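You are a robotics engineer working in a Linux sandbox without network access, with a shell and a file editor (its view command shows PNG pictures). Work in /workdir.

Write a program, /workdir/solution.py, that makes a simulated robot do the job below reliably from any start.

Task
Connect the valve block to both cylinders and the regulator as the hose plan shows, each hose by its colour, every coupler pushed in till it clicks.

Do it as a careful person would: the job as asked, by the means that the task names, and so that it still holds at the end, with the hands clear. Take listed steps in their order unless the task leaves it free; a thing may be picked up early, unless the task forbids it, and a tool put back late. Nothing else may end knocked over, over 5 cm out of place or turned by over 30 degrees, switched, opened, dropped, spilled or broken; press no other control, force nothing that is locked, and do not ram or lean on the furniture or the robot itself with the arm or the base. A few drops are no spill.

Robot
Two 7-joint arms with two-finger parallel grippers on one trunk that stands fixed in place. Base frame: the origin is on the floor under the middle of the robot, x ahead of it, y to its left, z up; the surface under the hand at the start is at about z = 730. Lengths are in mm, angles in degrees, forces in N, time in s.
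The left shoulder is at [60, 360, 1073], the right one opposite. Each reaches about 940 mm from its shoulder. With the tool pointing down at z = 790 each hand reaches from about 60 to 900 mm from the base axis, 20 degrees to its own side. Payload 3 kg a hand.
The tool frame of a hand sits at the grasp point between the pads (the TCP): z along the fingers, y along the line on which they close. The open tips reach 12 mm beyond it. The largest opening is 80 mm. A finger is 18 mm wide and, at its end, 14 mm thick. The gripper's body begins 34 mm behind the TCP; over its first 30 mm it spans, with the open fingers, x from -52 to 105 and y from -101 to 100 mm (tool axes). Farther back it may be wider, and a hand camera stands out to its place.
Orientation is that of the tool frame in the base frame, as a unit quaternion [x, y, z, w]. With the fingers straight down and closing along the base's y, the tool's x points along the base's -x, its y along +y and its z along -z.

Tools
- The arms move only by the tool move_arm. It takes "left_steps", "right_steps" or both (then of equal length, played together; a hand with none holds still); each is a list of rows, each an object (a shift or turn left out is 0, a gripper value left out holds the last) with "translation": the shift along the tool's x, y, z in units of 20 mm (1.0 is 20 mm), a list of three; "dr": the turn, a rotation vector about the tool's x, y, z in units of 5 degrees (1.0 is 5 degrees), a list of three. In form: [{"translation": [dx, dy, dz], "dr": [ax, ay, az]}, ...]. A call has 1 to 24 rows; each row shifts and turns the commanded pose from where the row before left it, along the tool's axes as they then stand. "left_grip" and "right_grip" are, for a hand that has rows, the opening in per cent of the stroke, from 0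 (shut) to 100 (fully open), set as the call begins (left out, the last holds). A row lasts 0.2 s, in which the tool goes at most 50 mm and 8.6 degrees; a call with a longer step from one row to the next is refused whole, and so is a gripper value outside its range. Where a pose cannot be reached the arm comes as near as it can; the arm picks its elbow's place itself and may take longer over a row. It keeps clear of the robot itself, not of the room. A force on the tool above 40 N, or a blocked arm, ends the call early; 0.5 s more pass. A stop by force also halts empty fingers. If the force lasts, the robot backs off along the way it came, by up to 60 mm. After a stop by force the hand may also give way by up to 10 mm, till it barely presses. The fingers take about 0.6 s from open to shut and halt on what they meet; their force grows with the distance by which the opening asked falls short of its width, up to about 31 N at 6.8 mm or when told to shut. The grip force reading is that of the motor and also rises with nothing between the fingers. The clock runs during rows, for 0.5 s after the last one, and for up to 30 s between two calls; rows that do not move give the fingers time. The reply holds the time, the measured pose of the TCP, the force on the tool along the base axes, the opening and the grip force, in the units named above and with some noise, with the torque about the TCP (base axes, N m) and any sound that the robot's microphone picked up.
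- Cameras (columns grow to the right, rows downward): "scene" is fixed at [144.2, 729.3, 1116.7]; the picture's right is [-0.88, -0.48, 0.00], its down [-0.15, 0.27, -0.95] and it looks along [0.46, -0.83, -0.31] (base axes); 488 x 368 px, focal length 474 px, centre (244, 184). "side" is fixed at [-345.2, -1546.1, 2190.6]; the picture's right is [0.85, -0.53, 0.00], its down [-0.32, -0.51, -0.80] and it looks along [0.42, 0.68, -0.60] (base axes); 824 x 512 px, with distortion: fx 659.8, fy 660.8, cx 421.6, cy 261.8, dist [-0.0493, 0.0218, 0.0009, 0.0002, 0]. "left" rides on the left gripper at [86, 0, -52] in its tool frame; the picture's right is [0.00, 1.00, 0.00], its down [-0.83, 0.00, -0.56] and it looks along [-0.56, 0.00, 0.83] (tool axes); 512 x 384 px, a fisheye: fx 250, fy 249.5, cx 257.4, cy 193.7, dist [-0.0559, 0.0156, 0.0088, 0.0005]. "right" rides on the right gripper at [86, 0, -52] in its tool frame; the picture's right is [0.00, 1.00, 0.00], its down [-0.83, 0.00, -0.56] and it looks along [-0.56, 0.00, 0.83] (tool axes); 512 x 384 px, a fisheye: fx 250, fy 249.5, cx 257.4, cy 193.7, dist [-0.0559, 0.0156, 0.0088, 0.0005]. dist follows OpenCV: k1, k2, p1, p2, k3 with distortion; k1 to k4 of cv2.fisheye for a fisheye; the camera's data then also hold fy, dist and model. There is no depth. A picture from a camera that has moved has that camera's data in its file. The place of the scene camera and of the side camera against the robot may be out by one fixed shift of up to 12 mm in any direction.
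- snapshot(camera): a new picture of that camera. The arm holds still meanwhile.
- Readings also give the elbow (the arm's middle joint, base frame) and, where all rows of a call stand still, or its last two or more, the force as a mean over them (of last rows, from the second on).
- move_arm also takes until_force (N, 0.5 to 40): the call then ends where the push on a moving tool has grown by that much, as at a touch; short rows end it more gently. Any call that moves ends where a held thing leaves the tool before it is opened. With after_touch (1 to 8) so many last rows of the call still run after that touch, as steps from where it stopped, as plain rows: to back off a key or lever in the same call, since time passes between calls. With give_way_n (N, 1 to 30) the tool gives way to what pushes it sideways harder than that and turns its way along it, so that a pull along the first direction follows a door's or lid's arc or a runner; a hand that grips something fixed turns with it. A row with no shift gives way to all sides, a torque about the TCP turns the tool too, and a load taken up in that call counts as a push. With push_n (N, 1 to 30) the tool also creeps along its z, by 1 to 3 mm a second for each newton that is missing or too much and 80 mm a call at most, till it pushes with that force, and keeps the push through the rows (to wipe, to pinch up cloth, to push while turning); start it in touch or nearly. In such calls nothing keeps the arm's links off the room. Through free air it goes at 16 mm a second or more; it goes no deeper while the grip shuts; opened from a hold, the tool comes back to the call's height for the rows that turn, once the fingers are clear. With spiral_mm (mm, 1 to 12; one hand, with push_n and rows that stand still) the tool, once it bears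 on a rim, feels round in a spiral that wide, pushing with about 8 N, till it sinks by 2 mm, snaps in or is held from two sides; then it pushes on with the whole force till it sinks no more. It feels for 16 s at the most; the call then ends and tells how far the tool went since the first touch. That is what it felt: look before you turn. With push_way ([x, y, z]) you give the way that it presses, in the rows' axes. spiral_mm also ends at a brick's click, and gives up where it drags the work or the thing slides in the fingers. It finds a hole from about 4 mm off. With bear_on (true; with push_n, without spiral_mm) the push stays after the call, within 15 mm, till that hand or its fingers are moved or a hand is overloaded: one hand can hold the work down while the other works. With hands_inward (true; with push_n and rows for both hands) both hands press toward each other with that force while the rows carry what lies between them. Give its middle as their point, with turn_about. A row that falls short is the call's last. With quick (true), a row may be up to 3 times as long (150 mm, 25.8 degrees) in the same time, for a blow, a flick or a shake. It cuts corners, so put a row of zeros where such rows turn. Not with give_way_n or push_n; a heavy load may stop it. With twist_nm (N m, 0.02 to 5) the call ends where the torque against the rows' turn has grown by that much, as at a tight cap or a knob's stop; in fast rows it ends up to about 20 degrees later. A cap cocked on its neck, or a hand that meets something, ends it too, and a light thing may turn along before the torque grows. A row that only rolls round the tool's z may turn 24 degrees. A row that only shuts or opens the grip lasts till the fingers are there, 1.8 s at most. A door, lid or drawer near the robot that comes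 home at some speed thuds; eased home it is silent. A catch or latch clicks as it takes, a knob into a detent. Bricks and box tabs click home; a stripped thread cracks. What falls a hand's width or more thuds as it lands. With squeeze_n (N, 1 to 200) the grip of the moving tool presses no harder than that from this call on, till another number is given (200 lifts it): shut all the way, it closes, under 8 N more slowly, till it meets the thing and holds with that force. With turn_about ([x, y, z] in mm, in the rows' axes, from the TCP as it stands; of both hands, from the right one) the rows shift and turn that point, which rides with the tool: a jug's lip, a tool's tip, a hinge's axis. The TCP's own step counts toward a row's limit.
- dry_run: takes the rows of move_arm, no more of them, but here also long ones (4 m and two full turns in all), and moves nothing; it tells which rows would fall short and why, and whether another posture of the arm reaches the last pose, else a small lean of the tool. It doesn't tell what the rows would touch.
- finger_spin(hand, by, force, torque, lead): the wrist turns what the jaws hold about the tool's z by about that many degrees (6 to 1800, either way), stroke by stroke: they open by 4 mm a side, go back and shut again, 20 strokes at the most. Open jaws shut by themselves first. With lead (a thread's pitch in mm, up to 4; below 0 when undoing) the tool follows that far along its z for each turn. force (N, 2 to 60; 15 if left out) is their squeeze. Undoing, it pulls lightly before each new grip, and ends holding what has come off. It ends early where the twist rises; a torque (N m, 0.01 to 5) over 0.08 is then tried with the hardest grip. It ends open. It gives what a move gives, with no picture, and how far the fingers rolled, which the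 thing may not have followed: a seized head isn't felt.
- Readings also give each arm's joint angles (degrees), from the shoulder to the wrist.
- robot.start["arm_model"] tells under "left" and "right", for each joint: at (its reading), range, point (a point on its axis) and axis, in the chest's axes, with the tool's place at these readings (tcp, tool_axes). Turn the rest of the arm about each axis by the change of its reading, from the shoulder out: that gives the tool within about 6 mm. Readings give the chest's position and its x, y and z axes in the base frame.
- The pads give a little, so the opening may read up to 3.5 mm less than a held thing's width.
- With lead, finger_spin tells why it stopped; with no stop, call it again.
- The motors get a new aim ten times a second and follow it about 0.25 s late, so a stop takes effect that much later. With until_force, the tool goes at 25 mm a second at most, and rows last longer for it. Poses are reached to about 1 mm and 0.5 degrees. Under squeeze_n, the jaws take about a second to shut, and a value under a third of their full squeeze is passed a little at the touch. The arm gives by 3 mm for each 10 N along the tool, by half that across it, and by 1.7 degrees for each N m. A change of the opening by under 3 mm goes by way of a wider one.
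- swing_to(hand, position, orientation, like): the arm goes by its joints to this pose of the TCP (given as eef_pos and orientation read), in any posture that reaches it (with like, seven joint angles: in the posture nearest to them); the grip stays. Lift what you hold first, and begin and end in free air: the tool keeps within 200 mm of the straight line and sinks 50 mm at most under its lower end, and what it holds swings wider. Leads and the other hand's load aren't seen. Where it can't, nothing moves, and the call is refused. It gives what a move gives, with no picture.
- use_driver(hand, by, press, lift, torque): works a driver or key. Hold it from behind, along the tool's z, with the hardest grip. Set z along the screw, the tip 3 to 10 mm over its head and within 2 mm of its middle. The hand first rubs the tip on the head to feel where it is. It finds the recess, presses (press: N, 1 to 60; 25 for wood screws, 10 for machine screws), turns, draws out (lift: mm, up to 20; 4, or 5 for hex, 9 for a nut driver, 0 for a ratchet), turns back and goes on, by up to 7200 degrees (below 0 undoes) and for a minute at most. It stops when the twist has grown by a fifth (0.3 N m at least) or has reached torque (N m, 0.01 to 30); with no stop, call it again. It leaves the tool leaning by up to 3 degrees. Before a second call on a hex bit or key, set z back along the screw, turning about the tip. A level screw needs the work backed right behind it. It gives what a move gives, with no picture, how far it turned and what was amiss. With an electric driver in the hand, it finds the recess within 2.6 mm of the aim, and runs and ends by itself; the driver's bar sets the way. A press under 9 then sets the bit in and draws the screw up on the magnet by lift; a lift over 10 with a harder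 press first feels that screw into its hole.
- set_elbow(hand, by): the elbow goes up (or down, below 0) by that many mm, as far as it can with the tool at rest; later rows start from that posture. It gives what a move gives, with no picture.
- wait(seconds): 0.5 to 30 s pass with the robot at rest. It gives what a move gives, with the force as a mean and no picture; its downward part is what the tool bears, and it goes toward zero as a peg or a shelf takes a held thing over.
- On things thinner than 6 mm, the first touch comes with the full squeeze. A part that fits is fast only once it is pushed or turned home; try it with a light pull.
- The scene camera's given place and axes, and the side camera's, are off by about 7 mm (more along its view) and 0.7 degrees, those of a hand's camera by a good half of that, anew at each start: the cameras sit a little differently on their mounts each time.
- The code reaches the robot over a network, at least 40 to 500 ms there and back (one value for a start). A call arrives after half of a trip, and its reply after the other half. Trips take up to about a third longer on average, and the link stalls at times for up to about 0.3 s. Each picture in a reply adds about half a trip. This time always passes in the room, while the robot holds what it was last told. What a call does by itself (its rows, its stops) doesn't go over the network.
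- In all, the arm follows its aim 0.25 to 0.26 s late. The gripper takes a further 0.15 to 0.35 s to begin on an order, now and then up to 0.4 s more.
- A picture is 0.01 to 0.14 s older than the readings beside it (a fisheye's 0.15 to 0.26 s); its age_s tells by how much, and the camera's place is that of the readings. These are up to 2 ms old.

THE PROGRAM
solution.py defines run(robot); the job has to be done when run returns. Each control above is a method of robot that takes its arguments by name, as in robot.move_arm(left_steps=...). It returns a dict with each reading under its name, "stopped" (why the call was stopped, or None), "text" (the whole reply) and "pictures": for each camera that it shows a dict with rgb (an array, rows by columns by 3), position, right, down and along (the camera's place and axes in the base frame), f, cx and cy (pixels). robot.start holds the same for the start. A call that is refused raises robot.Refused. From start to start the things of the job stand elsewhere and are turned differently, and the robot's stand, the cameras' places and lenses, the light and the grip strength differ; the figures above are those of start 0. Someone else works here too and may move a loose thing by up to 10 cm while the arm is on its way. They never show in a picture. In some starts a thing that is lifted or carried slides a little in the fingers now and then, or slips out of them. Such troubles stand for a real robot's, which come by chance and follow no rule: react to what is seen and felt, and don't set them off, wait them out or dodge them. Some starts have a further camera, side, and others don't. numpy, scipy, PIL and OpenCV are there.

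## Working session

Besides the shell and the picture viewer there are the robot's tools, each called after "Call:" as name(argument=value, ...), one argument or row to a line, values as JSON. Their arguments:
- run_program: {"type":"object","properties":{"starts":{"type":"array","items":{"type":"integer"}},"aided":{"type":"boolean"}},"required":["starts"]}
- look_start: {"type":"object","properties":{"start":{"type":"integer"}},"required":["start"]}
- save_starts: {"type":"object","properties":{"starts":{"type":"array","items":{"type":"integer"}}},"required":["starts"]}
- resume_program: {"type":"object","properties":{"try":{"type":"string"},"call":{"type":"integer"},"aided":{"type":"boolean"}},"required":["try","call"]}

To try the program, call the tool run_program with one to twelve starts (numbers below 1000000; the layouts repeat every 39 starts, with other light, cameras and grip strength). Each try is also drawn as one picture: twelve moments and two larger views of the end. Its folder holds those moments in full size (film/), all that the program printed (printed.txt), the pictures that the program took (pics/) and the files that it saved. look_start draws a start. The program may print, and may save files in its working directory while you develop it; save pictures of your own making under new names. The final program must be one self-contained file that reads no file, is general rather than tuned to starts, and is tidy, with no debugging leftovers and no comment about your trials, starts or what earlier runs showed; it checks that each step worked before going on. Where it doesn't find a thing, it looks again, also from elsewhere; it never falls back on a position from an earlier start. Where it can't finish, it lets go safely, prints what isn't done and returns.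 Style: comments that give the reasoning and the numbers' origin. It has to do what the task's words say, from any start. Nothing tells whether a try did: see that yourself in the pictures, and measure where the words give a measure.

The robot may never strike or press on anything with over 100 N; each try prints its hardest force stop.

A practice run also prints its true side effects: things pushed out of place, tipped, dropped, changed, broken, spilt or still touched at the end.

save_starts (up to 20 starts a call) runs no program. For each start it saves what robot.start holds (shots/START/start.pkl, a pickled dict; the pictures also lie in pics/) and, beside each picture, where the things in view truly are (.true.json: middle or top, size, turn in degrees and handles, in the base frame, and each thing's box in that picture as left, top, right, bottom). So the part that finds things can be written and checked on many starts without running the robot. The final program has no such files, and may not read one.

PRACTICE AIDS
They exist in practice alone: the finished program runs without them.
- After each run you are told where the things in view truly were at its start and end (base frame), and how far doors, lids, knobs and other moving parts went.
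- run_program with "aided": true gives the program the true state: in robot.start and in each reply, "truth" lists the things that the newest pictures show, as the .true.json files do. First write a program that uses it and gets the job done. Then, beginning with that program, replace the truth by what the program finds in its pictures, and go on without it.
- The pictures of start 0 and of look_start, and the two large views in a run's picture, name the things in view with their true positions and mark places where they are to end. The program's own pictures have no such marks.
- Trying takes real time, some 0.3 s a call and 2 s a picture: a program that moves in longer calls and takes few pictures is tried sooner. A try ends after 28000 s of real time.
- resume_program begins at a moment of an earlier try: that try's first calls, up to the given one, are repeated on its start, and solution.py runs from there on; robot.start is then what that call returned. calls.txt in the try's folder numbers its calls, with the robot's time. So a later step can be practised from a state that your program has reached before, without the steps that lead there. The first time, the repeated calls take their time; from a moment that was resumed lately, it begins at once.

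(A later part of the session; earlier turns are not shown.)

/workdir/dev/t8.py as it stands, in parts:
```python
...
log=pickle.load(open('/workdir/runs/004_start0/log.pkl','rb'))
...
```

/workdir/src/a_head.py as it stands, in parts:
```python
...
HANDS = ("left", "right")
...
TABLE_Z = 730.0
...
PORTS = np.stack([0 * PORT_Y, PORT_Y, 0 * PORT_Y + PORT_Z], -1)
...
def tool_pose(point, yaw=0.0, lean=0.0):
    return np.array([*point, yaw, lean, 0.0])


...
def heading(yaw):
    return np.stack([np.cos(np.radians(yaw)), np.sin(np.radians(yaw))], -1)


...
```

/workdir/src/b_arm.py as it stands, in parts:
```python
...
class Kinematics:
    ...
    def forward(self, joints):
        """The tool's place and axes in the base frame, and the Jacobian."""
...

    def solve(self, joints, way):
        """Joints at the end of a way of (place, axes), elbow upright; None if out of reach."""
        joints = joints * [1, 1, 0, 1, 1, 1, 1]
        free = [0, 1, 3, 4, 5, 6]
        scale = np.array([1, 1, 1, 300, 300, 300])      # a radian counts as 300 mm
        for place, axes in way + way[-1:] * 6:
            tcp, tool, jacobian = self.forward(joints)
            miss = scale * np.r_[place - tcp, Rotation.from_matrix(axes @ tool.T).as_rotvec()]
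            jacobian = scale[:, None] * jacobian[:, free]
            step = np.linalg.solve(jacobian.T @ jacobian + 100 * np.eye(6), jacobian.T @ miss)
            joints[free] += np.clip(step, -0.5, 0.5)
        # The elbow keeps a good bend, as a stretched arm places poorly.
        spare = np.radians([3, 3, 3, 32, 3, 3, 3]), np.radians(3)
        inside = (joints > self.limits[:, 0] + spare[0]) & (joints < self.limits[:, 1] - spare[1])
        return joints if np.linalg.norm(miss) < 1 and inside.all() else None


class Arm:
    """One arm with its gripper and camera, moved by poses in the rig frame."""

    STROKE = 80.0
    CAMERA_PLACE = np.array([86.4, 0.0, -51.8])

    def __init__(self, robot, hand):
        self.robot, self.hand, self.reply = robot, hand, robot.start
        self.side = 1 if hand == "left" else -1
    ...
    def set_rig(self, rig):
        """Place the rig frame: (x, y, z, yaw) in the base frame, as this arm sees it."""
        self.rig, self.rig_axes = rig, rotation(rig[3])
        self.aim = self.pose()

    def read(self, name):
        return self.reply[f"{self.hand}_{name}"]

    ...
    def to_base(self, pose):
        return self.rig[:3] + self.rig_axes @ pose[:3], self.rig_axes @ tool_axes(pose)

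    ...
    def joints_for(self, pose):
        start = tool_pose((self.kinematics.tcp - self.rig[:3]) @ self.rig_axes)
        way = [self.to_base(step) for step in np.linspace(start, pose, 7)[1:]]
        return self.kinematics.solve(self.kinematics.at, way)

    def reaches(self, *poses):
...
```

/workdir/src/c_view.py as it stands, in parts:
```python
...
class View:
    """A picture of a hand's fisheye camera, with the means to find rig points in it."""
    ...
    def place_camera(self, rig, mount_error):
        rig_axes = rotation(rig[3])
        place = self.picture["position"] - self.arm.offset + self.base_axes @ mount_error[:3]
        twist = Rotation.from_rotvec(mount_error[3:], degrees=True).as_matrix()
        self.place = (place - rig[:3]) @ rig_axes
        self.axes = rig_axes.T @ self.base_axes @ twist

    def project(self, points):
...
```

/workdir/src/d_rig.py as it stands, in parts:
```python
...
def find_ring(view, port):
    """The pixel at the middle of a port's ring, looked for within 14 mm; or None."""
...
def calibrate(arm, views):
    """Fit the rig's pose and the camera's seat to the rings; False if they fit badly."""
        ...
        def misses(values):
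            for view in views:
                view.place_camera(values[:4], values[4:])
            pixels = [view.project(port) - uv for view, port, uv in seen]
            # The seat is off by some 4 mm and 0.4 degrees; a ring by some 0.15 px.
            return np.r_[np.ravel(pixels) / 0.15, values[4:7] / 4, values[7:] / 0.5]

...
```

Call:
run_program(
  starts=[0,5,20,31,34,14],
  aided=true,
)

```text
start 0: the program ran to its end; ended at 55 s after 39 calls; force stops 0; side effects: none; picture: runs/009_start0/film.png
truly, at the start (base frame, mm): red air hose middle [526.0, 22.0, 734.0]; red coupler middle [502.0, 278.0, 737.0], turned 5.0 degrees; red coupler middle [550.0, -234.0, 737.0], turned -175.0 degrees; yellow air hose middle [449.0, 23.0, 734.0]; yellow coupler middle [460.0, 280.0, 737.0], turned -2.0 degrees; yellow coupler middle [438.0, -235.0, 737.0], turned 178.0 degrees; green air hose middle [668.0, -117.0, 734.0]; green coupler middle [688.0, 140.0, 737.0], turned -4.0 degrees; green coupler middle [650.0, -374.0, 737.0], turned 178.0 degrees; black air hose middle [501.0, -86.0, 734.0]; black coupler middle [514.0, 171.0, 738.0], turned -5.0 degrees; black coupler middle [491.0, -343.0, 737.0], turned 177.0 degrees; blue air hose middle [631.0, 51.0, 735.0]; blue coupler middle [588.0, 304.0, 737.0], turned 9.0 degrees; blue coupler middle [697.0, -198.0, 738.0], turned -160.0 degrees; hose plan middle [904.0, -59.0, 898.0], turned -93.0 degrees
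truly, at the end (base frame, mm): red air hose middle [526.0, 22.0, 734.0]; red coupler middle [502.0, 278.0, 737.0], turned 5.0 degrees; red coupler middle [550.0, -234.0, 737.0], turned -175.0 degrees; yellow air hose middle [449.0, 23.0, 734.0]; yellow coupler middle [460.0, 280.0, 737.0], turned -2.0 degrees; yellow coupler middle [438.0, -235.0, 737.0], turned 178.0 degrees; green air hose middle [668.0, -117.0, 734.0]; green coupler middle [688.0, 140.0, 737.0], turned -4.0 degrees; green coupler middle [650.0, -374.0, 737.0], turned 178.0 degrees; black air hose middle [501.0, -86.0, 734.0]; black coupler middle [514.0, 171.0, 738.0], turned -5.0 degrees; black coupler middle [491.0, -343.0, 737.0], turned 177.0 degrees; blue air hose middle [631.0, 51.0, 735.0]; blue coupler middle [588.0, 304.0, 737.0], turned 9.0 degrees; blue coupler middle [697.0, -198.0, 738.0], turned -160.0 degrees; hose plan middle [904.0, -59.0, 898.0], turned -93.0 degrees
[ 7.06000000e+02 -1.60000000e+01  7.30000000e+02 -7.10542736e-14]
True [23.5, 16.2, 7.9, 126.2, -36.6, 22.6, 62.7] [ 31.  16.   0. 127. -33.  21.  60.]
True [11.5, 24.8, 1.0, 127.7, -40.0, 7.7, 51.0] [ 12.  25.   0. 128. -39.   7.  51.]
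True [6.8, 35.2, 29.1, 108.2, -26.2, 38.0, 15.9] [ 34.  31.   0. 109.   0.  35.  -1.]
True [22.8, 30.8, 2.5, 113.7, -28.4, 31.2, 83.8] [ 25.  31.   0. 114. -26.  30.  82.]
True [17.3, 39.1, 13.0, 103.9, -33.0, 28.1, 54.7] [ 30.  38.   0. 106. -18.  25.  45.]
calib left 24 [ 7.0992e+02 -1.9640e+01  7.3200e+02  3.0000e-02  6.2100e+00  3.1100e+00
 -3.5000e-01 -2.4000e-01  2.5000e-01  3.1000e-01] 0.4
True
True [-1.7, 14.2, 25.9, 132.0, -45.5, 20.2, 63.5] [ 25.  12.   0. 133. -33.  17.  55.]
True [-9.5, 25.3, 14.1, 128.5, -54.3, 8.2, 54.8] [  6.  24.   0. 131. -35.   4.  41.]
True [-10.7, 35.0, 41.0, 115.2, -36.3, 37.4, 18.3] [ 30.  27.   0. 117.   1.  32.  -6.]
True [3.5, 28.9, 15.9, 118.5, -41.0, 30.3, 87.3] [ 19.  28.   0. 120. -28.  27.  79.]
True [0.8, 37.7, 24.4, 109.9, -45.7, 27.7, 58.2] [ 24.  34.   0. 113. -18.  20.  41.]
calib right 27 [ 7.0951e+02 -1.9690e+01  7.2831e+02  6.0000e-02  3.2000e-01 -4.3000e-01
  3.0000e-02 -1.8000e-01 -4.2000e-01  2.0000e-02] 0.44
True
no reach [-195.81587775  190.74196797    6.00093942] 85.0
no reach [-249.75799132  299.77062651    5.00093942] 88.0
no reach [-207.75905923  297.74832487    5.00093942] 95.0
no reach [-218.82468316 -323.09584884    8.69146388] -93.0
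no reach [-271.7195411  -215.04431482    8.69146388] -92.0
no reach [-159.71862084 -214.15332547    8.69146388] -85.0

start 5: the program ran to its end; ended at 59 s after 42 calls; force stops 0; side effects: none; picture: runs/009_start5/film.png
truly, at the start (base frame, mm): red air hose middle [550.0, 130.0, 734.0]; red coupler middle [547.0, 387.0, 737.0], turned 0.0 degrees; red coupler middle [564.0, -128.0, 737.0], turned -173.0 degrees; yellow air hose middle [486.0, -43.0, 735.0]; yellow coupler middle [434.0, 209.0, 737.0], turned 11.0 degrees; yellow coupler middle [537.0, -295.0, 737.0], turned -170.0 degrees; green air hose middle [645.0, 92.0, 734.0]; green coupler middle [633.0, 349.0, 737.0], turned 3.0 degrees; green coupler middle [656.0, -166.0, 737.0], turned -177.0 degrees; black air hose middle [507.0, 60.0, 734.0]; black coupler middle [509.0, 317.0, 737.0], turned -1.0 degrees; black coupler middle [504.0, -198.0, 737.0], turned -179.0 degrees; blue air hose middle [597.0, -1.0, 734.0]; blue coupler middle [609.0, 257.0, 737.0], turned -3.0 degrees; blue coupler middle [585.0, -258.0, 737.0], turned 177.0 degrees; hose plan middle [890.0, 68.0, 898.0], turned -84.0 degrees
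truly, at the end (base frame, mm): red air hose middle [550.0, 130.0, 734.0]; red coupler middle [547.0, 387.0, 737.0], turned 0.0 degrees; red coupler middle [564.0, -128.0, 737.0], turned -173.0 degrees; yellow air hose middle [486.0, -43.0, 735.0]; yellow coupler middle [434.0, 209.0, 737.0], turned 11.0 degrees; yellow coupler middle [537.0, -295.0, 737.0], turned -170.0 degrees; green air hose middle [645.0, 92.0, 734.0]; green coupler middle [633.0, 349.0, 737.0], turned 3.0 degrees; green coupler middle [656.0, -166.0, 737.0], turned -177.0 degrees; black air hose middle [507.0, 60.0, 734.0]; black coupler middle [509.0, 317.0, 737.0], turned -1.0 degrees; black coupler middle [504.0, -198.0, 737.0], turned -179.0 degrees; blue air hose middle [597.0, -1.0, 734.0]; blue coupler middle [609.0, 257.0, 737.0], turned -3.0 degrees; blue coupler middle [585.0, -258.0, 737.0], turned 177.0 degrees; hose plan middle [890.0, 68.0, 898.0], turned -84.0 degrees
[ 7.06e+02  7.60e+01  7.30e+02 -4.00e-01]
True [10.3, 11.1, 10.9, 135.6, -37.3, 15.8, 54.5] [ 22.  11.   0. 136. -32.  15.  51.]
True [-3.6, 23.5, 5.6, 131.4, -38.2, 4.0, 38.2] [  3.  23.   0. 133. -29.   2.  32.]
True [-6.9, 30.1, 33.5, 119.1, -28.0, 33.3, 10.3] [ 27.  25.   0. 120.   1.  30. -10.]
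True [11.4, 26.9, 4.7, 121.4, -32.7, 25.8, 79.1] [ 16.  27.   0. 122. -29.  25.  76.]
True [6.2, 34.2, 15.3, 114.0, -37.0, 22.0, 50.6] [ 22.  33.   0. 116. -17.  19.  37.]
calib left 24 [ 7.1009e+02  8.0690e+01  7.3133e+02  3.0000e-02 -1.0600e+00  5.4000e-01
 -4.9000e+00 -3.0000e-02  1.9000e-01  3.9000e-01] 0.43
True
True [12.9, 20.0, 21.4, 121.9, -43.6, 27.2, 69.8] [ 34.  19.   0. 123. -32.  23.  63.]
True [3.4, 26.3, 11.7, 124.6, -50.3, 12.8, 61.3] [ 16.  26.   0. 126. -40.   9.  55.]
True [4.9, 40.3, 34.8, 102.5, -32.6, 42.1, 21.8] [ 37.  34.   0. 105.  -0.  37.   2.]
True [16.7, 33.1, 11.8, 109.5, -34.6, 35.7, 89.7] [ 28.  33.   0. 111. -25.  33.  84.]
True [14.9, 42.1, 18.7, 99.7, -38.7, 31.7, 59.9] [ 32.  40.   0. 101. -18.  27.  47.]
calib right 28 [ 7.0981e+02  8.0630e+01  7.2794e+02  1.0000e-01  1.6000e+00  2.1200e+00
  6.7000e+00 -3.0000e-02  4.9000e-01  5.0000e-02] 0.48
True
no reach [-200.95605842  236.42688934    5.67468536] 89.0
no reach [-276.01857479  128.47033032    5.67468536] 101.0
no reach [-162.91553676  306.40487668    5.67468536] 90.0
no reach [-206.29231428 -278.2759176     9.05866868] -89.0
no reach [-173.45945407 -375.33261901    9.05866868] -80.0
no reach [-146.17182229 -208.3793766     9.05866868] -83.0
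no reach [-125.39578961 -338.41535803    9.05866868] -93.0

start 20: the program ran to its end; ended at 47 s after 39 calls; force stops 0; side effects: none; picture: runs/009_start20/film.png
truly, at the start (base frame, mm): red air hose middle [663.0, -161.0, 734.0]; red coupler middle [668.0, 96.0, 737.0], turned -1.0 degrees; red coupler middle [658.0, -418.0, 737.0], turned 179.0 degrees; yellow air hose middle [487.0, -215.0, 734.0]; yellow coupler middle [438.0, 37.0, 737.0], turned 11.0 degrees; yellow coupler middle [537.0, -468.0, 737.0], turned -169.0 degrees; green air hose middle [612.0, -39.0, 735.0]; green coupler middle [545.0, 208.0, 737.0], turned 15.0 degrees; green coupler middle [644.0, -292.0, 737.0], turned 177.0 degrees; black air hose middle [499.0, -86.0, 734.0]; black coupler middle [466.0, 169.0, 737.0], turned 7.0 degrees; black coupler middle [532.0, -342.0, 737.0], turned -173.0 degrees; blue air hose middle [602.0, -61.0, 734.0]; blue coupler middle [627.0, 195.0, 737.0], turned -1.0 degrees; blue coupler middle [580.0, -317.0, 737.0], turned -178.0 degrees
truly, at the end (base frame, mm): red air hose middle [663.0, -161.0, 734.0]; red coupler middle [668.0, 96.0, 737.0], turned -1.0 degrees; red coupler middle [658.0, -418.0, 737.0], turned 179.0 degrees; yellow air hose middle [487.0, -215.0, 734.0]; yellow coupler middle [438.0, 37.0, 737.0], turned 11.0 degrees; yellow coupler middle [537.0, -468.0, 737.0], turned -169.0 degrees; green air hose middle [612.0, -39.0, 735.0]; green coupler middle [545.0, 208.0, 737.0], turned 15.0 degrees; green coupler middle [644.0, -292.0, 737.0], turned 177.0 degrees; black air hose middle [499.0, -86.0, 734.0]; black coupler middle [466.0, 169.0, 737.0], turned 7.0 degrees; black coupler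 middle [532.0, -342.0, 737.0], turned -173.0 degrees; blue air hose middle [602.0, -61.0, 734.0]; blue coupler middle [627.0, 195.0, 737.0], turned -1.0 degrees; blue coupler middle [580.0, -317.0, 737.0], turned -178.0 degrees; hose plan middle [890.0, -163.0, 898.0], turned -88.0 degrees
[ 7.08e+02 -7.40e+01  7.30e+02 -4.00e-01]
True [26.6, 21.6, 9.9, 118.1, -37.5, 27.1, 66.6] [ 36.  21.   0. 119. -31.  25.  62.]
True [15.7, 27.7, 2.4, 122.8, -42.1, 11.3, 57.3] [ 18.  27.   0. 123. -38.  11.  54.]
True [12.4, 40.7, 29.3, 98.9, -28.0, 42.7, 19.7] [ 38.  36.   0. 100.  -0.  39.   3.]
True [26.0, 34.9, 4.2, 106.3, -28.6, 35.4, 86.9] [ 30.  35.   0. 107. -24.  35.  84.]
True [22.4, 43.4, 12.9, 95.8, -31.8, 32.1, 56.3] [ 34.  42.   0.  97. -17.  29.  47.]
calib left 29 [ 7.1080e+02 -6.8230e+01  7.2731e+02  9.0000e-02  2.9500e+00  8.0000e-01
 -4.0000e-02 -1.6000e-01 -3.2000e-01 -2.4000e-01] 0.68
True
True [-4.6, 10.5, 22.4, 137.2, -42.9, 15.5, 56.8] [ 19.   9.   0. 138. -32.  13.  49.]
True [-13.7, 23.7, 12.2, 131.3, -49.5, 5.0, 45.7] [  1.  23.   0. 134. -25.   1.  26.]
True [-17.2, 31.5, 41.2, 120.7, -34.6, 34.3, 13.0] [ 25.  24.   0. 122.   2.  29. -11.]
True [-1.0, 27.1, 14.4, 122.0, -40.7, 27.2, 82.5] [ 13.  26.   0. 123. -29.  24.  75.]
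True [-3.4, 34.5, 22.3, 115.0, -43.6, 23.9, 53.1] [ 19.  31.   0. 118. -17.  17.  35.]
calib right 29 [ 7.1029e+02 -6.8070e+01  7.3000e+02  6.0000e-02  4.9700e+00  2.0500e+00
 -3.7900e+00 -1.5000e-01  4.0000e-02 -2.0000e-01] 0.81
True
no reach [-244.44838143  237.59229421    9.68910156] 97.0
no reach [-272.64648465  105.6344715     9.68910156] 101.0
no reach [-165.38993061  276.47366963    9.68910156] 105.0
no reach [-178.60257058 -273.72435665    6.99600116] -83.0
no reach [-173.74535743 -399.72994177    6.99600116] -79.0
no reach [-130.57427132 -248.77876647    6.99600116] -88.0

start 31: the program ran to its end; ended at 78 s after 57 calls; force stops 0; side effects: none; picture: runs/009_start31/film.png
truly, at the start (base frame, mm): red air hose middle [598.0, -20.0, 734.0]; red coupler middle [603.0, 238.0, 737.0], turned -1.0 degrees; red coupler middle [593.0, -277.0, 737.0], turned 179.0 degrees; yellow air hose middle [484.0, -147.0, 734.0]; yellow coupler middle [469.0, 110.0, 737.0], turned 3.0 degrees; yellow coupler middle [499.0, -404.0, 737.0], turned -177.0 degrees; green air hose middle [680.0, -57.0, 735.0]; green coupler middle [675.0, 197.0, 737.0], turned -5.0 degrees; green coupler middle [747.0, -302.0, 739.0], turned -155.0 degrees; black air hose middle [658.0, -276.0, 736.0]; black coupler middle [716.0, -25.0, 738.0], turned -12.0 degrees; black coupler middle [610.0, -529.0, 737.0], turned 172.0 degrees; blue air hose middle [734.0, -39.0, 733.0]; blue coupler middle [740.0, 218.0, 737.0], turned -1.0 degrees; blue coupler middle [726.0, -297.0, 738.0], turned 178.0 degrees
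truly, at the end (base frame, mm): red air hose middle [598.0, -20.0, 734.0]; red coupler middle [603.0, 238.0, 737.0], turned -1.0 degrees; red coupler middle [593.0, -277.0, 737.0], turned 179.0 degrees; yellow air hose middle [484.0, -147.0, 734.0]; yellow coupler middle [469.0, 110.0, 737.0], turned 3.0 degrees; yellow coupler middle [499.0, -404.0, 737.0], turned -177.0 degrees; green air hose middle [680.0, -57.0, 735.0]; green coupler middle [675.0, 197.0, 737.0], turned -6.0 degrees; green coupler middle [747.0, -302.0, 739.0], turned -155.0 degrees; black air hose middle [642.0, -271.0, 734.0]; black coupler middle [674.0, -16.0, 738.0], turned -10.0 degrees; black coupler middle [610.0, -527.0, 737.0], turned 171.0 degrees; blue air hose middle [735.0, -39.0, 734.0]; blue coupler middle [740.0, 218.0, 737.0], turned 1.0 degrees; blue coupler middle [726.0, -297.0, 738.0], turned 178.0 degrees; hose plan middle [948.0, -194.0, 898.0], turned -90.0 degrees
[ 7.60000000e+02 -1.16000000e+02  7.30000000e+02 -7.10542736e-14]
True [29.0, 31.2, 9.1, 102.8, -33.6, 32.4, 62.7] [ 37.  31.   0. 104. -26.  31.  58.]
True [17.2, 35.1, 4.8, 109.4, -35.1, 17.8, 52.6] [ 22.  35.   0. 110. -29.  17.  48.]
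True [20.1, 51.0, 24.8, 78.1, -24.7, 51.3, 15.8] [38. 48.  0. 79. -0. 48.  4.]
True [28.7, 44.8, 3.6, 88.5, -24.0, 43.0, 83.1] [ 32.  45.   0.  89. -21.  42.  81.]
True [26.4, 55.2, 12.0, 73.7, -27.0, 42.2, 51.0] [ 35.  54.   0.  75. -14.  39.  45.]
calib left 23 [ 7.6019e+02 -1.1921e+02  7.2896e+02 -3.0000e-02 -3.4800e+00 -1.2000e+00
 -8.2000e-01  0.0000e+00 -1.7000e-01  4.3000e-01] 0.36
True
True [0.3, 14.5, 12.8, 131.7, -32.1, 14.4, 41.9] [ 14.  14.   0. 132. -23.  13.  35.]
True [-15.0, 29.2, 11.9, 123.0, -29.4, 7.2, 22.8] [  0.  28.   0. 125.  -1.   5.   1.]
True [-12.5, 32.7, 32.0, 114.0, -26.7, 35.2, 1.2] [ 19.  28.   0. 115.   3.  33. -18.]
True [3.9, 31.2, 5.0, 114.4, -29.5, 26.2, 68.8] [  9.  31.   0. 115. -25.  25.  65.]
True [-0.7, 37.6, 15.5, 108.1, -32.1, 23.7, 39.0] [ 15.  36.   0. 110. -11.  20.  25.]
calib right 24 [ 7.5974e+02 -1.1967e+02  7.2963e+02  1.2000e-01 -4.4600e+00  1.4000e+00
  4.5000e+00 -1.0000e-01  4.0000e-02 -3.4000e-01] 0.68
True
no reach [-291.30773748  229.0560096     8.03890981] 93.0
no reach [-157.37596616  357.1273984     8.03890981] 89.0
black coupler [-13.2, 25.0, -12.5, 114.2, 31.3, 52.3, 51.2] [-25.  24.   0. 115.  25.  50.  55.]
down [-0.1 -1.8  0.6 -0.1  0.  -0.3] stopped in row 7 (right hand): the force on the tool changed by as much as was asked; the commanded pose now lies on the row's line, as far along as the tool got [-0.29979376  0.1006166   0.5       ]
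w 16.0
no reach [-261.32404051 -283.79529722    7.36538778] -87.0
no reach [-167.06312038 -156.9888347     7.36538778] -91.0

start 34: the program ran to its end; ended at 82 s after 55 calls; force stops 0; side effects: none; picture: runs/009_start34/film.png
truly, at the start (base frame, mm): red air hose middle [694.0, -45.0, 734.0]; red coupler middle [696.0, 213.0, 737.0], turned 0.0 degrees; red coupler middle [692.0, -302.0, 737.0], turned 180.0 degrees; yellow air hose middle [522.0, -170.0, 734.0]; yellow coupler middle [466.0, 81.0, 737.0], turned 11.0 degrees; yellow coupler middle [581.0, -420.0, 737.0], turned -167.0 degrees; green air hose middle [642.0, 33.0, 734.0]; green coupler middle [609.0, 289.0, 737.0], turned 7.0 degrees; green coupler middle [675.0, -222.0, 737.0], turned -173.0 degrees; black air hose middle [516.0, 48.0, 734.0]; black coupler middle [510.0, 305.0, 737.0], turned 1.0 degrees; black coupler middle [524.0, -210.0, 738.0], turned -179.0 degrees; blue air hose middle [622.0, -109.0, 734.0]; blue coupler middle [604.0, 148.0, 737.0], turned 4.0 degrees; blue coupler middle [639.0, -365.0, 737.0], turned -176.0 degrees; hose plan middle [906.0, -9.0, 898.0], turned -89.0 degrees
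truly, at the end (base frame, mm): red air hose middle [694.0, -45.0, 734.0]; red coupler middle [696.0, 213.0, 737.0], turned 0.0 degrees; red coupler middle [692.0, -302.0, 737.0], turned 180.0 degrees; yellow air hose middle [505.0, -179.0, 734.0]; yellow coupler middle [403.0, 56.0, 737.0], turned 25.0 degrees; yellow coupler middle [581.0, -424.0, 737.0], turned -168.0 degrees; green air hose middle [642.0, 33.0, 734.0]; green coupler middle [609.0, 289.0, 737.0], turned 7.0 degrees; green coupler middle [675.0, -222.0, 737.0], turned -173.0 degrees; black air hose middle [505.0, 47.0, 734.0]; black coupler middle [509.0, 305.0, 737.0], turned -1.0 degrees; black coupler middle [508.0, -210.0, 738.0], turned -178.0 degrees; blue air hose middle [622.0, -109.0, 734.0]; blue coupler middle [604.0, 148.0, 737.0], turned 4.0 degrees; blue coupler middle [639.0, -365.0, 737.0], turned -176.0 degrees; hose plan middle [906.0, -9.0, 898.0], turned -89.0 degrees
[ 7.1e+02 -2.0e+01  7.3e+02 -4.0e-01]
True [28.0, 17.0, 3.3, 125.6, -34.4, 21.7, 60.8] [ 31.  17.   0. 126. -32.  21.  59.]
True [14.2, 25.9, -1.6, 126.9, -35.8, 6.8, 47.3] [ 13.  26.   0. 127. -37.   8.  49.]
True [10.9, 35.3, 25.0, 106.8, -23.2, 37.5, 14.0] [ 34.  32.   0. 108.   0.  35.  -1.]
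True [24.9, 31.6, 0.5, 112.2, -26.3, 31.4, 81.9] [ 25.  32.   0. 113. -26.  31.  82.]
True [20.0, 39.1, 10.3, 103.3, -29.2, 27.7, 51.6] [ 30.  38.   0. 104. -17.  25.  44.]
calib left 23 [ 7.0962e+02 -2.0010e+01  7.3206e+02  4.0000e-02 -1.4000e+00  3.2000e-01
 -5.9600e+00 -1.5000e-01  2.8000e-01  6.0000e-02] 0.4
True
True [-2.1, 14.7, 26.6, 131.3, -46.6, 20.9, 64.6] [ 24.  12.   0. 133. -33.  17.  55.]
True [-10.6, 25.2, 14.8, 128.2, -55.1, 8.7, 55.3] [  6.  24.   0. 131. -35.   4.  40.]
True [-11.4, 35.6, 41.8, 114.4, -37.0, 38.3, 18.9] [ 29.  27.   0. 116.   1.  32.  -6.]
True [2.6, 29.4, 16.5, 117.9, -41.4, 30.9, 87.5] [ 19.  28.   0. 119. -28.  27.  79.]
True [-0.5, 38.0, 25.2, 109.6, -46.1, 28.1, 58.4] [ 24.  34.   0. 112. -18.  21.  40.]
calib right 27 [ 7.1075e+02 -2.0180e+01  7.2847e+02  2.0000e-02 -1.2500e+00  9.0000e-02
  8.9000e-01  7.0000e-02  1.7000e-01 -1.9000e-01] 0.36
True
no reach [-199.4001522   325.14519386    4.94365381] 91.0
no reach [-243.54990944  101.17466246    4.94365381] 101.0
no reach [-186.81827612 -189.74800448    9.53018003] -89.0
yellow coupler [-4.9, 20.0, -10.2, 121.6, 27.4, 51.9, 42.5] [-15.  20.   0. 122.  23.  51.  46.]
down [ 0.2  1.9  1.8 -0.1 -0.2  0. ] stopped in row 7 (right hand): the force on the tool changed by as much as was asked; the commanded pose now lies on the row's line, as far along as the tool got [ 1.40014638  0.39948732 -0.1       ]
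w 15.8

start 14: the program ran to its end; ended at 49 s after 39 calls; force stops 0; side effects: none; picture: runs/009_start14/film.png
truly, at the start (base frame, mm): red air hose middle [556.0, 125.0, 737.0]; red coupler middle [524.0, 381.0, 738.0], turned 12.0 degrees; red coupler middle [577.0, -131.0, 737.0], turned 180.0 degrees; yellow air hose middle [470.0, 48.0, 734.0]; yellow coupler middle [476.0, 306.0, 737.0], turned -1.0 degrees; yellow coupler middle [463.0, -209.0, 737.0], turned 178.0 degrees; green air hose middle [666.0, 134.0, 734.0]; green coupler middle [643.0, 390.0, 737.0], turned 5.0 degrees; green coupler middle [688.0, -123.0, 737.0], turned -175.0 degrees; black air hose middle [528.0, -11.0, 734.0]; black coupler middle [581.0, 233.0, 747.0], turned -25.0 degrees; black coupler middle [548.0, -265.0, 737.0], turned -168.0 degrees; blue air hose middle [587.0, 11.0, 734.0]; blue coupler middle [582.0, 268.0, 737.0], turned 1.0 degrees; blue coupler middle [592.0, -247.0, 737.0], turned -179.0 degrees
truly, at the end (base frame, mm): red air hose middle [556.0, 125.0, 737.0]; red coupler middle [524.0, 381.0, 738.0], turned 12.0 degrees; red coupler middle [577.0, -131.0, 737.0], turned 180.0 degrees; yellow air hose middle [470.0, 48.0, 734.0]; yellow coupler middle [476.0, 306.0, 737.0], turned -1.0 degrees; yellow coupler middle [463.0, -209.0, 737.0], turned 178.0 degrees; green air hose middle [666.0, 134.0, 734.0]; green coupler middle [643.0, 390.0, 737.0], turned 5.0 degrees; green coupler middle [688.0, -123.0, 737.0], turned -175.0 degrees; black air hose middle [528.0, -11.0, 734.0]; black coupler middle [581.0, 233.0, 747.0], turned -25.0 degrees; black coupler middle [548.0, -265.0, 737.0], turned -168.0 degrees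; blue air hose middle [587.0, 11.0, 734.0]; blue coupler middle [582.0, 268.0, 737.0], turned 1.0 degrees; blue coupler middle [592.0, -247.0, 737.0], turned -179.0 degrees; hose plan middle [888.0, -10.0, 898.0], turned -85.0 degrees
[ 7.10000000e+02  8.60000000e+01  7.30000000e+02 -7.10542736e-14]
True [11.3, 11.0, 8.9, 136.0, -37.1, 15.2, 54.0] [ 21.  11.   0. 137. -32.  14.  50.]
True [-2.9, 23.8, 4.2, 131.5, -37.9, 3.3, 37.8] [  3.  23.   0. 133. -27.   2.  30.]
True [-7.5, 29.4, 33.2, 119.3, -27.1, 33.3, 9.1] [ 26.  25.   0. 120.   2.  30. -10.]
True [10.9, 26.9, 4.0, 121.6, -32.1, 25.1, 77.7] [ 15.  27.   0. 122. -29.  24.  76.]
True [5.2, 33.9, 15.3, 114.3, -36.5, 22.3, 49.8] [ 21.  33.   0. 116. -17.  18.  36.]
calib left 25 [ 7.0926e+02  8.0190e+01  7.3439e+02  1.8000e-01 -2.4900e+00  2.2500e+00
 -4.1400e+00 -1.8000e-01  4.0000e-02 -2.7000e-01] 0.38
True
True [11.2, 22.1, 24.3, 119.4, -45.9, 29.0, 71.0] [ 35.  20.   0. 121. -32.  24.  62.]
True [1.8, 28.0, 14.7, 122.0, -52.5, 14.9, 62.7] [ 17.  27.   0. 124. -38.  10.  53.]
True [3.6, 42.8, 37.7, 100.3, -36.3, 44.2, 23.6] [ 37.  35.   0. 102.  -0.  38.   2.]
True [14.2, 34.9, 15.2, 107.5, -37.6, 37.1, 91.5] [ 29.  34.   0. 108. -25.  34.  84.]
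True [11.8, 44.5, 23.4, 96.6, -43.0, 35.2, 61.6] [ 33.  41.   0.  99. -17.  28.  47.]
calib right 27 [ 7.1025e+02  8.0000e+01  7.2461e+02 -3.0000e-02 -9.3100e+00 -6.2200e+00
  2.6700e+00 -4.6000e-01  1.1000e-01 -7.0000e-02] 0.44
True
no reach [-127.77271458  153.21815052   12.6147093 ] 65.0
no reach [-232.54165517  226.54937912    2.6147093 ] 89.0
no reach [-184.30504265  301.39741993    3.6147093 ] 102.0
no reach [-126.6621887   188.21481796    2.6147093 ] 91.0
no reach [-162.07306248 -345.08389403   12.39043626] -78.0
no reach [-247.10249985 -289.12860133   12.39043626] -92.0
no reach [-133.14353404 -211.06866211   12.39043626] -90.0
```

```bash
cd /workdir; ls -la --time-style=full-iso runs
```

```text
total 56
drwxr-xr-x 14 agent agent 4096 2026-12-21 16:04:50.958414839 +0000 .
drwxr-xr-x  9 agent agent 4096 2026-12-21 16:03:02.994411118 +0000 ..
drwxr-xr-x  4 agent agent 4096 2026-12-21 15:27:39.726337941 +0000 003_start0
drwxr-xr-x  4 agent agent 4096 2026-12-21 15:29:23.658341523 +0000 004_start0
drwxr-xr-x  4 agent agent 4096 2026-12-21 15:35:31.074354186 +0000 005_start0
drwxr-xr-x  4 agent agent 4096 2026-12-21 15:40:04.614363613 +0000 006_start0
drwxr-xr-x  4 agent agent 4096 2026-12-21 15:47:16.854378510 +0000 007_start0
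drwxr-xr-x  4 agent agent 4096 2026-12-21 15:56:58.150398544 +0000 008_start0
drwxr-xr-x  4 agent agent 4096 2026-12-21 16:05:52.814416971 +0000 009_start0
drwxr-xr-x  4 agent agent 4096 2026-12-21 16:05:50.346416886 +0000 009_start14
drwxr-xr-x  4 agent agent 4096 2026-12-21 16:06:06.438417440 +0000 009_start20
drwxr-xr-x  4 agent agent 4096 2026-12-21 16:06:56.162419154 +0000 009_start31
drwxr-xr-x  4 agent agent 4096 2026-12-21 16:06:53.274419054 +0000 009_start34
drwxr-xr-x  4 agent agent 4096 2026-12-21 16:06:16.362417782 +0000 009_start5
```

```bash
cd /workdir; cat dev/t8.py; cat > dev/lib.py <<'EOF'
import pickle, sys, glob, numpy as np
sys.path.insert(0,'/workdir')
src=''.join(open(f).read() for f in sorted(glob.glob('/workdir/src/[a-y]_*.py')))
open('/workdir/dev/sol.py','w').write(src)
from dev.sol import *
class FakeRobot:
    def __init__(s,start): s.start=start
    class Refused(Exception): pass
def load(run):
    d=pickle.load(open(f'/workdir/runs/{run}/log.pkl','rb'))
    rb=FakeRobot(d['start']); arms={h:Arm(rb,h) for h in HANDS}
    for h,a in arms.items():
        a.mount_error=d['cal'][h][1]; a.set_rig(d['cal'][h][0])
    return d,arms
EOF
cat > dev/t9.py <<'EOF'
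from lib import *
d,arms=load('009_start0')
a=arms['left']; k=a.kinematics
print(np.degrees(k.limits))
for c,yaw in (((-195,190),85),((-207,297),95)):
    c=np.array(c)
    g = tool_pose([*(c[:2] - 7.5*heading(yaw)), 14], yaw, 15); top = tool_pose([*(c[:2] + 38*heading(yaw)), 150], yaw, -20)
    for p in (g,top):
        start = tool_pose((k.tcp - a.rig[:3]) @ a.rig_axes)
        way = [a.to_base(step) for step in np.linspace(start, p, 7)[1:]]
        L=k.limits.copy(); k.limits=np.radians([[-400,400]]*7)
        j=k.solve(k.at,way); k.limits=L
        print(p, None if j is None else np.round(np.degrees(j)))
EOF
cd dev && python t9.py
```

```text
import sys,pickle,time; sys.path.insert(0,'/workdir')
from solution import *
class R: start=pickle.load(open('/workdir/shots/0/start.pkl','rb'))
arms={h:Arm(R,h) for h in HANDS}
t=time.time(); rig=find_rig([View(a,R.start['pictures'][h]) for h,a in arms.items()]); print(rig,time.time()-t)
a=arms['right']; a.set_rig(rig)
log=pickle.load(open('/workdir/runs/004_start0/log.pkl','rb'))
t=time.time(); print(calibrate(a,[View(a,s['pictures']['right']) for r,s in log[:8]]),time.time()-t)
t=time.time(); print(np.degrees(a.joints_for(tool_pose([-160,-215,40],-85,0))),time.time()-t)
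for y in range(0,400,40): print(y,a.joints_for(tool_pose([-19,y,52],0,15)) is not None,end='; ')
[[-164.  164.]
 [ -99.   99.]
 [-164.  164.]
 [   6.  174.]
 [-164.  164.]
 [ -33.  179.]
 [-209.  119.]]
[-195.65366807  182.52853976   14.           85.           15.
    0.        ] [ 25.  31.   0. 130. -32.  28. 139.]
[-191.68808178  227.85539853  150.           85.          -20.
    0.        ] [ 15.   8.   0. 141.  38.  33.  68.]
[-206.34633193  289.52853976   14.           95.           15.
    0.        ] [ 12.  28.   0. 138. -38.  24. 143.]
[-210.31191822  334.85539853  150.           95.          -20.
    0.        ] [  3.   3.   0. 148.  39.  33.  64.]
```

```bash
cd /workdir/dev; cat > t10.py <<'EOF'
from lib import *
d,arms=load('009_start0')
a=arms['left']; k=a.kinematics
def solve(p,j3):
    start = tool_pose((k.tcp - a.rig[:3]) @ a.rig_axes)
    way = [a.to_base(step) for step in np.linspace(start, p, 9)[1:]]
    joints=k.at.copy(); free=[0,1,3,4,5,6]; scale=np.array([1,1,1,300,300,300])
    for i,(place,axes) in enumerate(way+way[-1:]*8):
        joints[2]=np.radians(j3)*min(1,(i+1)/8)
        tcp,tool,J=k.forward(joints)
        miss = scale * np.r_[place - tcp, Rotation.from_matrix(axes @ tool.T).as_rotvec()]
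        J=scale[:,None]*J[:,free]
        joints[free]+=np.clip(np.linalg.solve(J.T@J+100*np.eye(6),J.T@miss),-.5,.5)
    return np.round(np.degrees(joints)),round(np.linalg.norm(miss),1)
for c,yaw in (((-195,190),85),((-207,297),95),((-130,380),110),((-270,60),100),((-150,450),90)):
  for lean in (15,8,0):
    print(c,yaw,lean)
    for j3 in (-60,-40,-20,0,20,40):
        print('   ',*solve(tool_pose([*c,14],yaw,lean),j3))
EOF
python t10.py; grep -h "joint" ../runs/00[6-8]*/printed.txt | head -20
```

```text
(-195, 190) 85 15
    [ 94.  65. -60. 126.  66.  46.  73.] 0.0
    [ 72.  42. -40. 131.  30.  27.  95.] 0.0
    [ 47.  33. -20. 132.  -7.  23. 121.] 0.0
    [ 24.  31.   0. 130. -32.  27. 139.] 0.0
    [  2.  34.  20. 128. -50.  34. 150.] 0.0
    [-18.  41.  40. 127. -65.  45. 158.] 0.0
(-195, 190) 85 8
    [ 92.  63. -60. 127.  74.  47.  66.] 0.0
    [ 72.  42. -40. 131.  46.  27.  80.] 0.0
    [ 47.  33. -20. 134.  11.  19. 105.] 0.0
    [ 22.  30.   0. 133. -23.  20. 129.] 0.0
    [ -0.  33.  20. 131. -45.  27. 144.] 0.0
    [-21.  41.  40. 129. -63.  37. 155.] 0.0
(-195, 190) 85 0
    [ 90.  61. -60. 128.  82.  50.  58.] 0.0
    [ 70.  41. -40. 130.  60.  29.  66.] 0.0
    [ 48.  33. -20. 134.  36.  18.  82.] 0.0
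    [ 23.  30.   0. 136.  -0.  14. 108.] 0.0
    [ -3.  33.  20. 134. -36.  18. 134.] 0.0
    [-25.  41.  40. 130. -60.  29. 149.] 0.0
(-207, 297) 95 15
    [ 87.  63. -60. 134.  70.  43.  69.] 0.0
    [ 63.  39. -40. 139.  32.  21.  92.] 0.0
    [ 35.  29. -20. 140. -14.  18. 125.] 0.0
    [ 11.  28.   0. 138. -39.  23. 143.] 0.0
    [-11.  30.  20. 136. -55.  31. 153.] 0.0
    [-32.  37.  40. 134. -68.  41. 160.] 0.0
(-207, 297) 95 8
    [ 85.  60. -60. 135.  77.  45.  61.] 0.0
    [ 63.  39. -40. 138.  50.  22.  75.] 0.0
    [ 36.  29. -20. 142.   9.  14. 104.] 0.0
    [  9.  27.   0. 141. -29.  16. 132.] 0.0
    [-14.  30.  20. 138. -51.  23. 147.] 0.0
    [-36.  37.  40. 136. -67.  34. 157.] 0.0
(-207, 297) 95 0
    [ 82.  58. -60. 136.  84.  47.  52.] 0.0
    [ 61.  38. -40. 138.  65.  26.  60.] 0.0
    [ 38.  30. -20. 141.  42.  15.  75.] 0.0
    [ 11.  27.   0. 143.  -0.  10. 106.] 0.0
    [-17.  30.  20. 141. -42.  15. 137.] 0.0
    [-40.  38.  40. 138. -65.  26. 151.] 0.0
(-130, 380) 110 15
    [ 68.  66. -60. 121.  64.  48.  78.] 0.0
    [ 47.  45. -40. 125.  30.  30.  97.] 0.0
    [ 24.  36. -20. 126.  -4.  27. 121.] 0.0
    [  1.  34.   0. 125. -29.  30. 137.] 0.0
    [-19.  36.  20. 123. -47.  37. 149.] 0.0
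    [-39.  44.  40. 121. -63.  48. 157.] 0.0
(-130, 380) 110 8
    [ 67.  65. -60. 122.  72.  49.  70.] 0.0
    [ 47.  44. -40. 126.  44.  30.  84.] 0.0
    [ 24.  35. -20. 128.  11.  22. 106.] 0.0
    [ -0.  33.   0. 128. -19.  23. 128.] 0.0
    [-22.  36.  20. 126. -42.  29. 143.] 0.0
    [-42.  44.  40. 123. -61.  40. 154.] 0.0
(-130, 380) 110 0
    [ 65.  63. -60. 124.  80.  51.  62.] 0.0
    [ 46.  44. -40. 126.  58.  32.  71.] 0.0
    [ 24.  35. -20. 129.  33.  21.  86.] 0.0
    [ -0.  32.   0. 130.  -0.  17. 110.] 0.0
    [-24.  35.  20. 129. -33.  21. 134.] 0.0
    [-46.  44.  40. 126. -58.  32. 149.] 0.0
(-270, 60) 100 15
    [106.  64. -60. 122.  61.  55. 106.] 0.0
    [ 86.  43. -40. 125.  32.  38. 123.] 0.0
    [ 64.  35. -20. 127.   5.  33. 141.] 0.0
    [ 42.  33.   0. 126. -17.  34. 156.] 0.0
    [ 20.  35.  20. 125. -35.  39. 169.] 0.0
    [ -0.  43.  40. 123. -53.  48. 179.] 0.0
(-270, 60) 100 8
    [107.  62. -60. 125.  70.  52.  99.] 0.0
    [ 87.  42. -40. 128.  44.  33. 113.] 0.0
    [ 64.  33. -20. 130.  15.  25. 132.] 0.0
    [ 40.  31.   0. 131. -12.  25. 152.] 0.0
    [ 18.  34.  20. 129. -35.  30. 168.] 0.0
    [ -3.  42.  40. 127. -55.  39. 180.] 0.0
(-270, 60) 100 0
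    [107.  61. -60. 128.  81.  50.  90.] 0.0
    [ 87.  42. -40. 130.  60.  30.  99.] 0.0
    [ 65.  33. -20. 133.  36.  19. 114.] 0.0
    [ 40.  30.   0. 135.  -0.  15. 140.] 0.0
    [ 15.  33.  20. 133. -36.  19. 166.] 0.0
    [ -7.  42.  40. 130. -60.  30. 181.] 0.0
(-150, 450) 90 15
    [ 65.  67. -60. 127.  75.  41.  44.] 0.0
    [ 43.  44. -40. 131.  38.  19.  64.] 0.0
    [ 15.  33. -20. 133. -16.  15. 104.] 0.0
    [ -9.  32.   0. 131. -45.  21. 124.] 0.0
    [-29.  34.  20. 129. -61.  30. 134.] 0.0
    [-49.  41.  40. 127. -74.  41. 140.] 0.0
(-150, 450) 90 8
    [ 62.  64. -60. 127.  78.  45.  38.] 0.0
    [ 42.  43. -40. 130.  51.  24.  51.] 0.0
    [ 17.  34. -20. 134.  11.  15.  79.] 0.0
    [ -9.  31.   0. 132. -28.  17. 108.] 0.0
    [-32.  34.  20. 130. -51.  24. 124.] 0.0
    [-52.  42.  40. 128. -69.  36. 133.] 0.0
(-150, 450) 90 0
    [ 58.  62. -60. 126.  81.  50.  33.] 0.0
    [ 39.  42. -40. 128.  59.  30.  41.] 0.0
    [ 17.  34. -20. 131.  35.  20.  57.] 0.0
    [ -8.  31.   0. 133.  -0.  16.  82.] 0.0
    [-33.  34.  20. 131. -35.  20. 107.] 0.0
    [-55.  43.  40. 128. -59.  30. 123.] 0.0
down t=65.5 [493.7, -292.8, 770.1] F=[-0.5, -0.6, 0.5] mF=None w=23.6 g=0.1 ['right hand out of reach, approached as far as the arm can: row 4 (row 4: joint 1, 7 at its end (1 is at the shoulder); short by 6.0 mm and 1.0 degrees)']
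```

```bash
cd /workdir; python - <<'EOF'
import re
p='src/b_arm.py'; s=open(p).read()
old=s[s.index('    def solve(self, joints, way):'):s.index('class Arm:')]
new='''    def solve(self, way, swivel):
        """Joints at the end of a way of (place, axes) from the start; None if out of reach.

        The third joint, which swings the elbow outward, is led to `swivel`.
        """
        joints, free = self.at.copy(), [0, 1, 3, 4, 5, 6]
        scale = np.array([1, 1, 1, 300, 300, 300])      # a radian counts as 300 mm
        for count, (place, axes) in enumerate(way + way[-1:] * 6, 1):
            joints[2] = np.radians(swivel) * min(count / len(way), 1)
            tcp, tool, jacobian = self.forward(joints)
            miss = scale * np.r_[place - tcp, Rotation.from_matrix(axes @ tool.T).as_rotvec()]
            jacobian = scale[:, None] * jacobian[:, free]
            step = np.linalg.solve(jacobian.T @ jacobian + 100 * np.eye(6), jacobian.T @ miss)
            joints[free] += np.clip(step, -0.5, 0.5)
        # The elbow keeps a good bend, as a stretched arm places poorly.
        spare = np.radians([3, 3, 3, 32, 3, 3, 3]), np.radians(3)
        inside = (joints > self.limits[:, 0] + spare[0]) & (joints < self.limits[:, 1] - spare[1])
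        return joints if np.linalg.norm(miss) < 1 and inside.all() else None


'''
s=s.replace(old,new)
s=s.replace('''        return self.kinematics.solve(self.kinematics.at, way)
''','''        for swivel in (0, -45):     # an elbow swung outward lets the hand turn farther outward
            joints = self.kinematics.solve(way, swivel)
            if joints is not None:
                return joints
        return None
''')
open(p,'w').write(s)
p='src/d_rig.py'; s=open(p).read()
s=s.replace('''            # The seat is off by some 4 mm and 0.4 degrees; a ring by some 0.15 px.
            return np.r_[np.ravel(pixels) / 0.15, values[4:7] / 4, values[7:] / 0.5]''','''            # A ring is off by some 0.15 px, the seat by some 4 mm and 0.4 degrees.
            return np.r_[np.ravel(pixels) / 0.15, (values[2] - TABLE_Z) / 0.1, values[4:7] / 4, values[7:] / 0.5]''')
open(p,'w').write(s)
EOF
cat > dev/t11.py <<'EOF'
from lib import *
for run in sorted(glob.glob('/workdir/runs/009_*')):
    d,arms=load(run.split('/')[-1])
    for h,a in arms.items():
        a.mount_error=np.zeros(6); r=a.rig.copy(); r[2]=730; a.set_rig(r)
        vs=[View(a,e['pic']) for e in d['log'] if e['tag']=='cal' and e['hand']==h]
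        calibrate(a,vs)
        res=[]
        for v in vs:
            v.place_camera(a.rig,a.mount_error)
            rr=[]
            for p in PORTS:
                uv=find_ring(v,p)
                if uv is not None: rr.append(v.project(p)-uv)
            res.append((len(rr),*np.round(np.mean(rr,0),2).tolist()))
        print('     ',res)
EOF
cd dev; python t11.py; python - <<'EOF'
import json,glob,collections
z=collections.Counter()
for f in glob.glob('/workdir/shots/*/pics/*left.true.json')+glob.glob('/workdir/shots/*/pics/*right.true.json'):
    t=json.load(open(f)); t=t if isinstance(t,list) else t.get('things',t)
    for x in t:
        if 'coupler' in x['name']: z[x.get('centre',x.get('middle'))[2]]+=1
print(z)
EOF
```

```text
calib left 24 [ 7.0999e+02 -1.9520e+01  7.3001e+02 -5.0000e-02  6.5400e+00  2.0500e+00
  1.0000e+00 -1.4000e-01  2.0000e-01  3.6000e-01] 0.4
      [(8, 0.16, 0.03), (7, -0.06, -0.04), (2, -0.05, 0.04), (3, -0.05, 0.05), (4, -0.1, -0.03)]
calib right 27 [ 7.0948e+02 -1.9610e+01  7.2999e+02 -1.0000e-02  5.5000e-01  4.9000e-01
 -1.0900e+00 -2.6000e-01 -4.7000e-01  7.0000e-02] 0.39
      [(10, 0.19, -0.01), (7, -0.13, 0.01), (2, -0.12, -0.02), (3, -0.08, -0.06), (5, 0.0, 0.14)]
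calib left 25 [ 7.0941e+02  8.0360e+01  7.3003e+02 -0.0000e+00 -1.8400e+00 -1.6000e-01
 -1.2500e+00  3.0000e-02 -9.0000e-02 -1.6000e-01] 0.45
      [(9, 0.07, 0.03), (7, -0.08, -0.06), (2, -0.06, 0.35), (3, -0.09, 0.16), (4, 0.0, -0.25)]
calib right 27 [ 7.1015e+02  7.9870e+01  7.2999e+02 -2.3000e-01 -9.0300e+00 -2.9300e+00
 -1.0000e+00 -6.5000e-01 -2.0000e-02  4.0000e-02] 0.73
      [(10, 0.36, 0.02), (7, -0.4, 0.0), (2, -0.01, -0.87), (3, 0.02, -0.06), (5, -0.01, 0.1)]
calib left 29 [ 7.1078e+02 -6.8300e+01  7.2999e+02  1.8000e-01  2.6600e+00  2.3700e+00
 -1.7600e+00 -2.9000e-01 -2.6000e-01 -3.0000e-01] 0.61
      [(8, 0.19, 0.03), (7, 0.18, -0.01), (3, -0.28, -0.38), (4, -0.22, -0.04), (7, -0.1, 0.08)]
calib right 29 [ 7.103e+02 -6.807e+01  7.300e+02  7.000e-02  4.980e+00  2.060e+00
 -3.780e+00 -1.500e-01  4.000e-02 -2.000e-01] 0.78
      [(9, 0.31, 0.02), (7, -0.32, -0.06), (2, -0.27, 0.18), (4, -0.09, 0.04), (6, 0.05, -0.02)]
calib left 23 [ 7.6018e+02 -1.1928e+02  7.2999e+02  2.0000e-02 -3.6600e+00 -6.5000e-01
 -1.5000e+00 -5.0000e-02 -1.4000e-01  4.0000e-01] 0.41
      [(8, -0.06, 0.03), (6, 0.01, 0.04), (2, -0.0, -0.0), (3, -0.05, 0.02), (4, 0.17, -0.22)]
calib right 24 [ 7.5972e+02 -1.1964e+02  7.3000e+02  1.0000e-01 -4.4100e+00  1.5700e+00
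  4.2400e+00 -1.2000e-01  3.0000e-02 -3.3000e-01] 0.65
      [(7, 0.16, 0.04), (7, -0.32, -0.0), (2, 0.24, 0.01), (3, 0.05, 0.01), (5, 0.01, -0.12)]
calib left 24 [ 7.0954e+02 -1.9830e+01  7.3001e+02 -6.0000e-02 -9.8000e-01 -7.6000e-01
 -4.7000e+00 -3.0000e-02  2.1000e-01  1.1000e-01] 0.48
      [(8, 0.11, 0.06), (5, 0.01, -0.03), (3, -0.14, 0.01), (4, -0.26, 0.06), (4, 0.02, -0.19)]
calib right 27 [ 7.1068e+02 -2.0110e+01  7.2999e+02 -4.0000e-02 -1.0400e+00  9.0000e-01
 -1.5000e-01 -0.0000e+00  1.3000e-01 -1.5000e-01] 0.32
      [(10, 0.05, -0.02), (7, -0.17, 0.04), (2, 0.04, -0.11), (3, -0.02, -0.07), (5, 0.04, 0.1)]
calib left 24 [ 7.1013e+02  8.0760e+01  7.3001e+02 -2.0000e-02 -8.5000e-01 -1.6000e-01
 -4.0200e+00  4.0000e-02  1.5000e-01  4.2000e-01] 0.38
      [(9, 0.1, 0.04), (7, -0.02, -0.06), (2, -0.12, 0.0), (4, -0.06, 0.04), (2, -0.11, -0.01)]
calib right 28 [ 7.0985e+02  8.0680e+01  7.2998e+02  3.0000e-02  1.8200e+00  3.3200e+00
  5.3900e+00 -1.2000e-01  4.4000e-01  1.0000e-01] 0.55
      [(10, 0.1, -0.04), (7, 0.05, 0.08), (2, -0.24, -0.13), (4, -0.11, -0.11), (5, -0.15, 0.11)]
Counter({737.0: 684, 738.0: 78, 742.0: 6, 739.0: 4, 743.0: 2, 747.0: 2, 740.0: 2, 744.0: 2})
```

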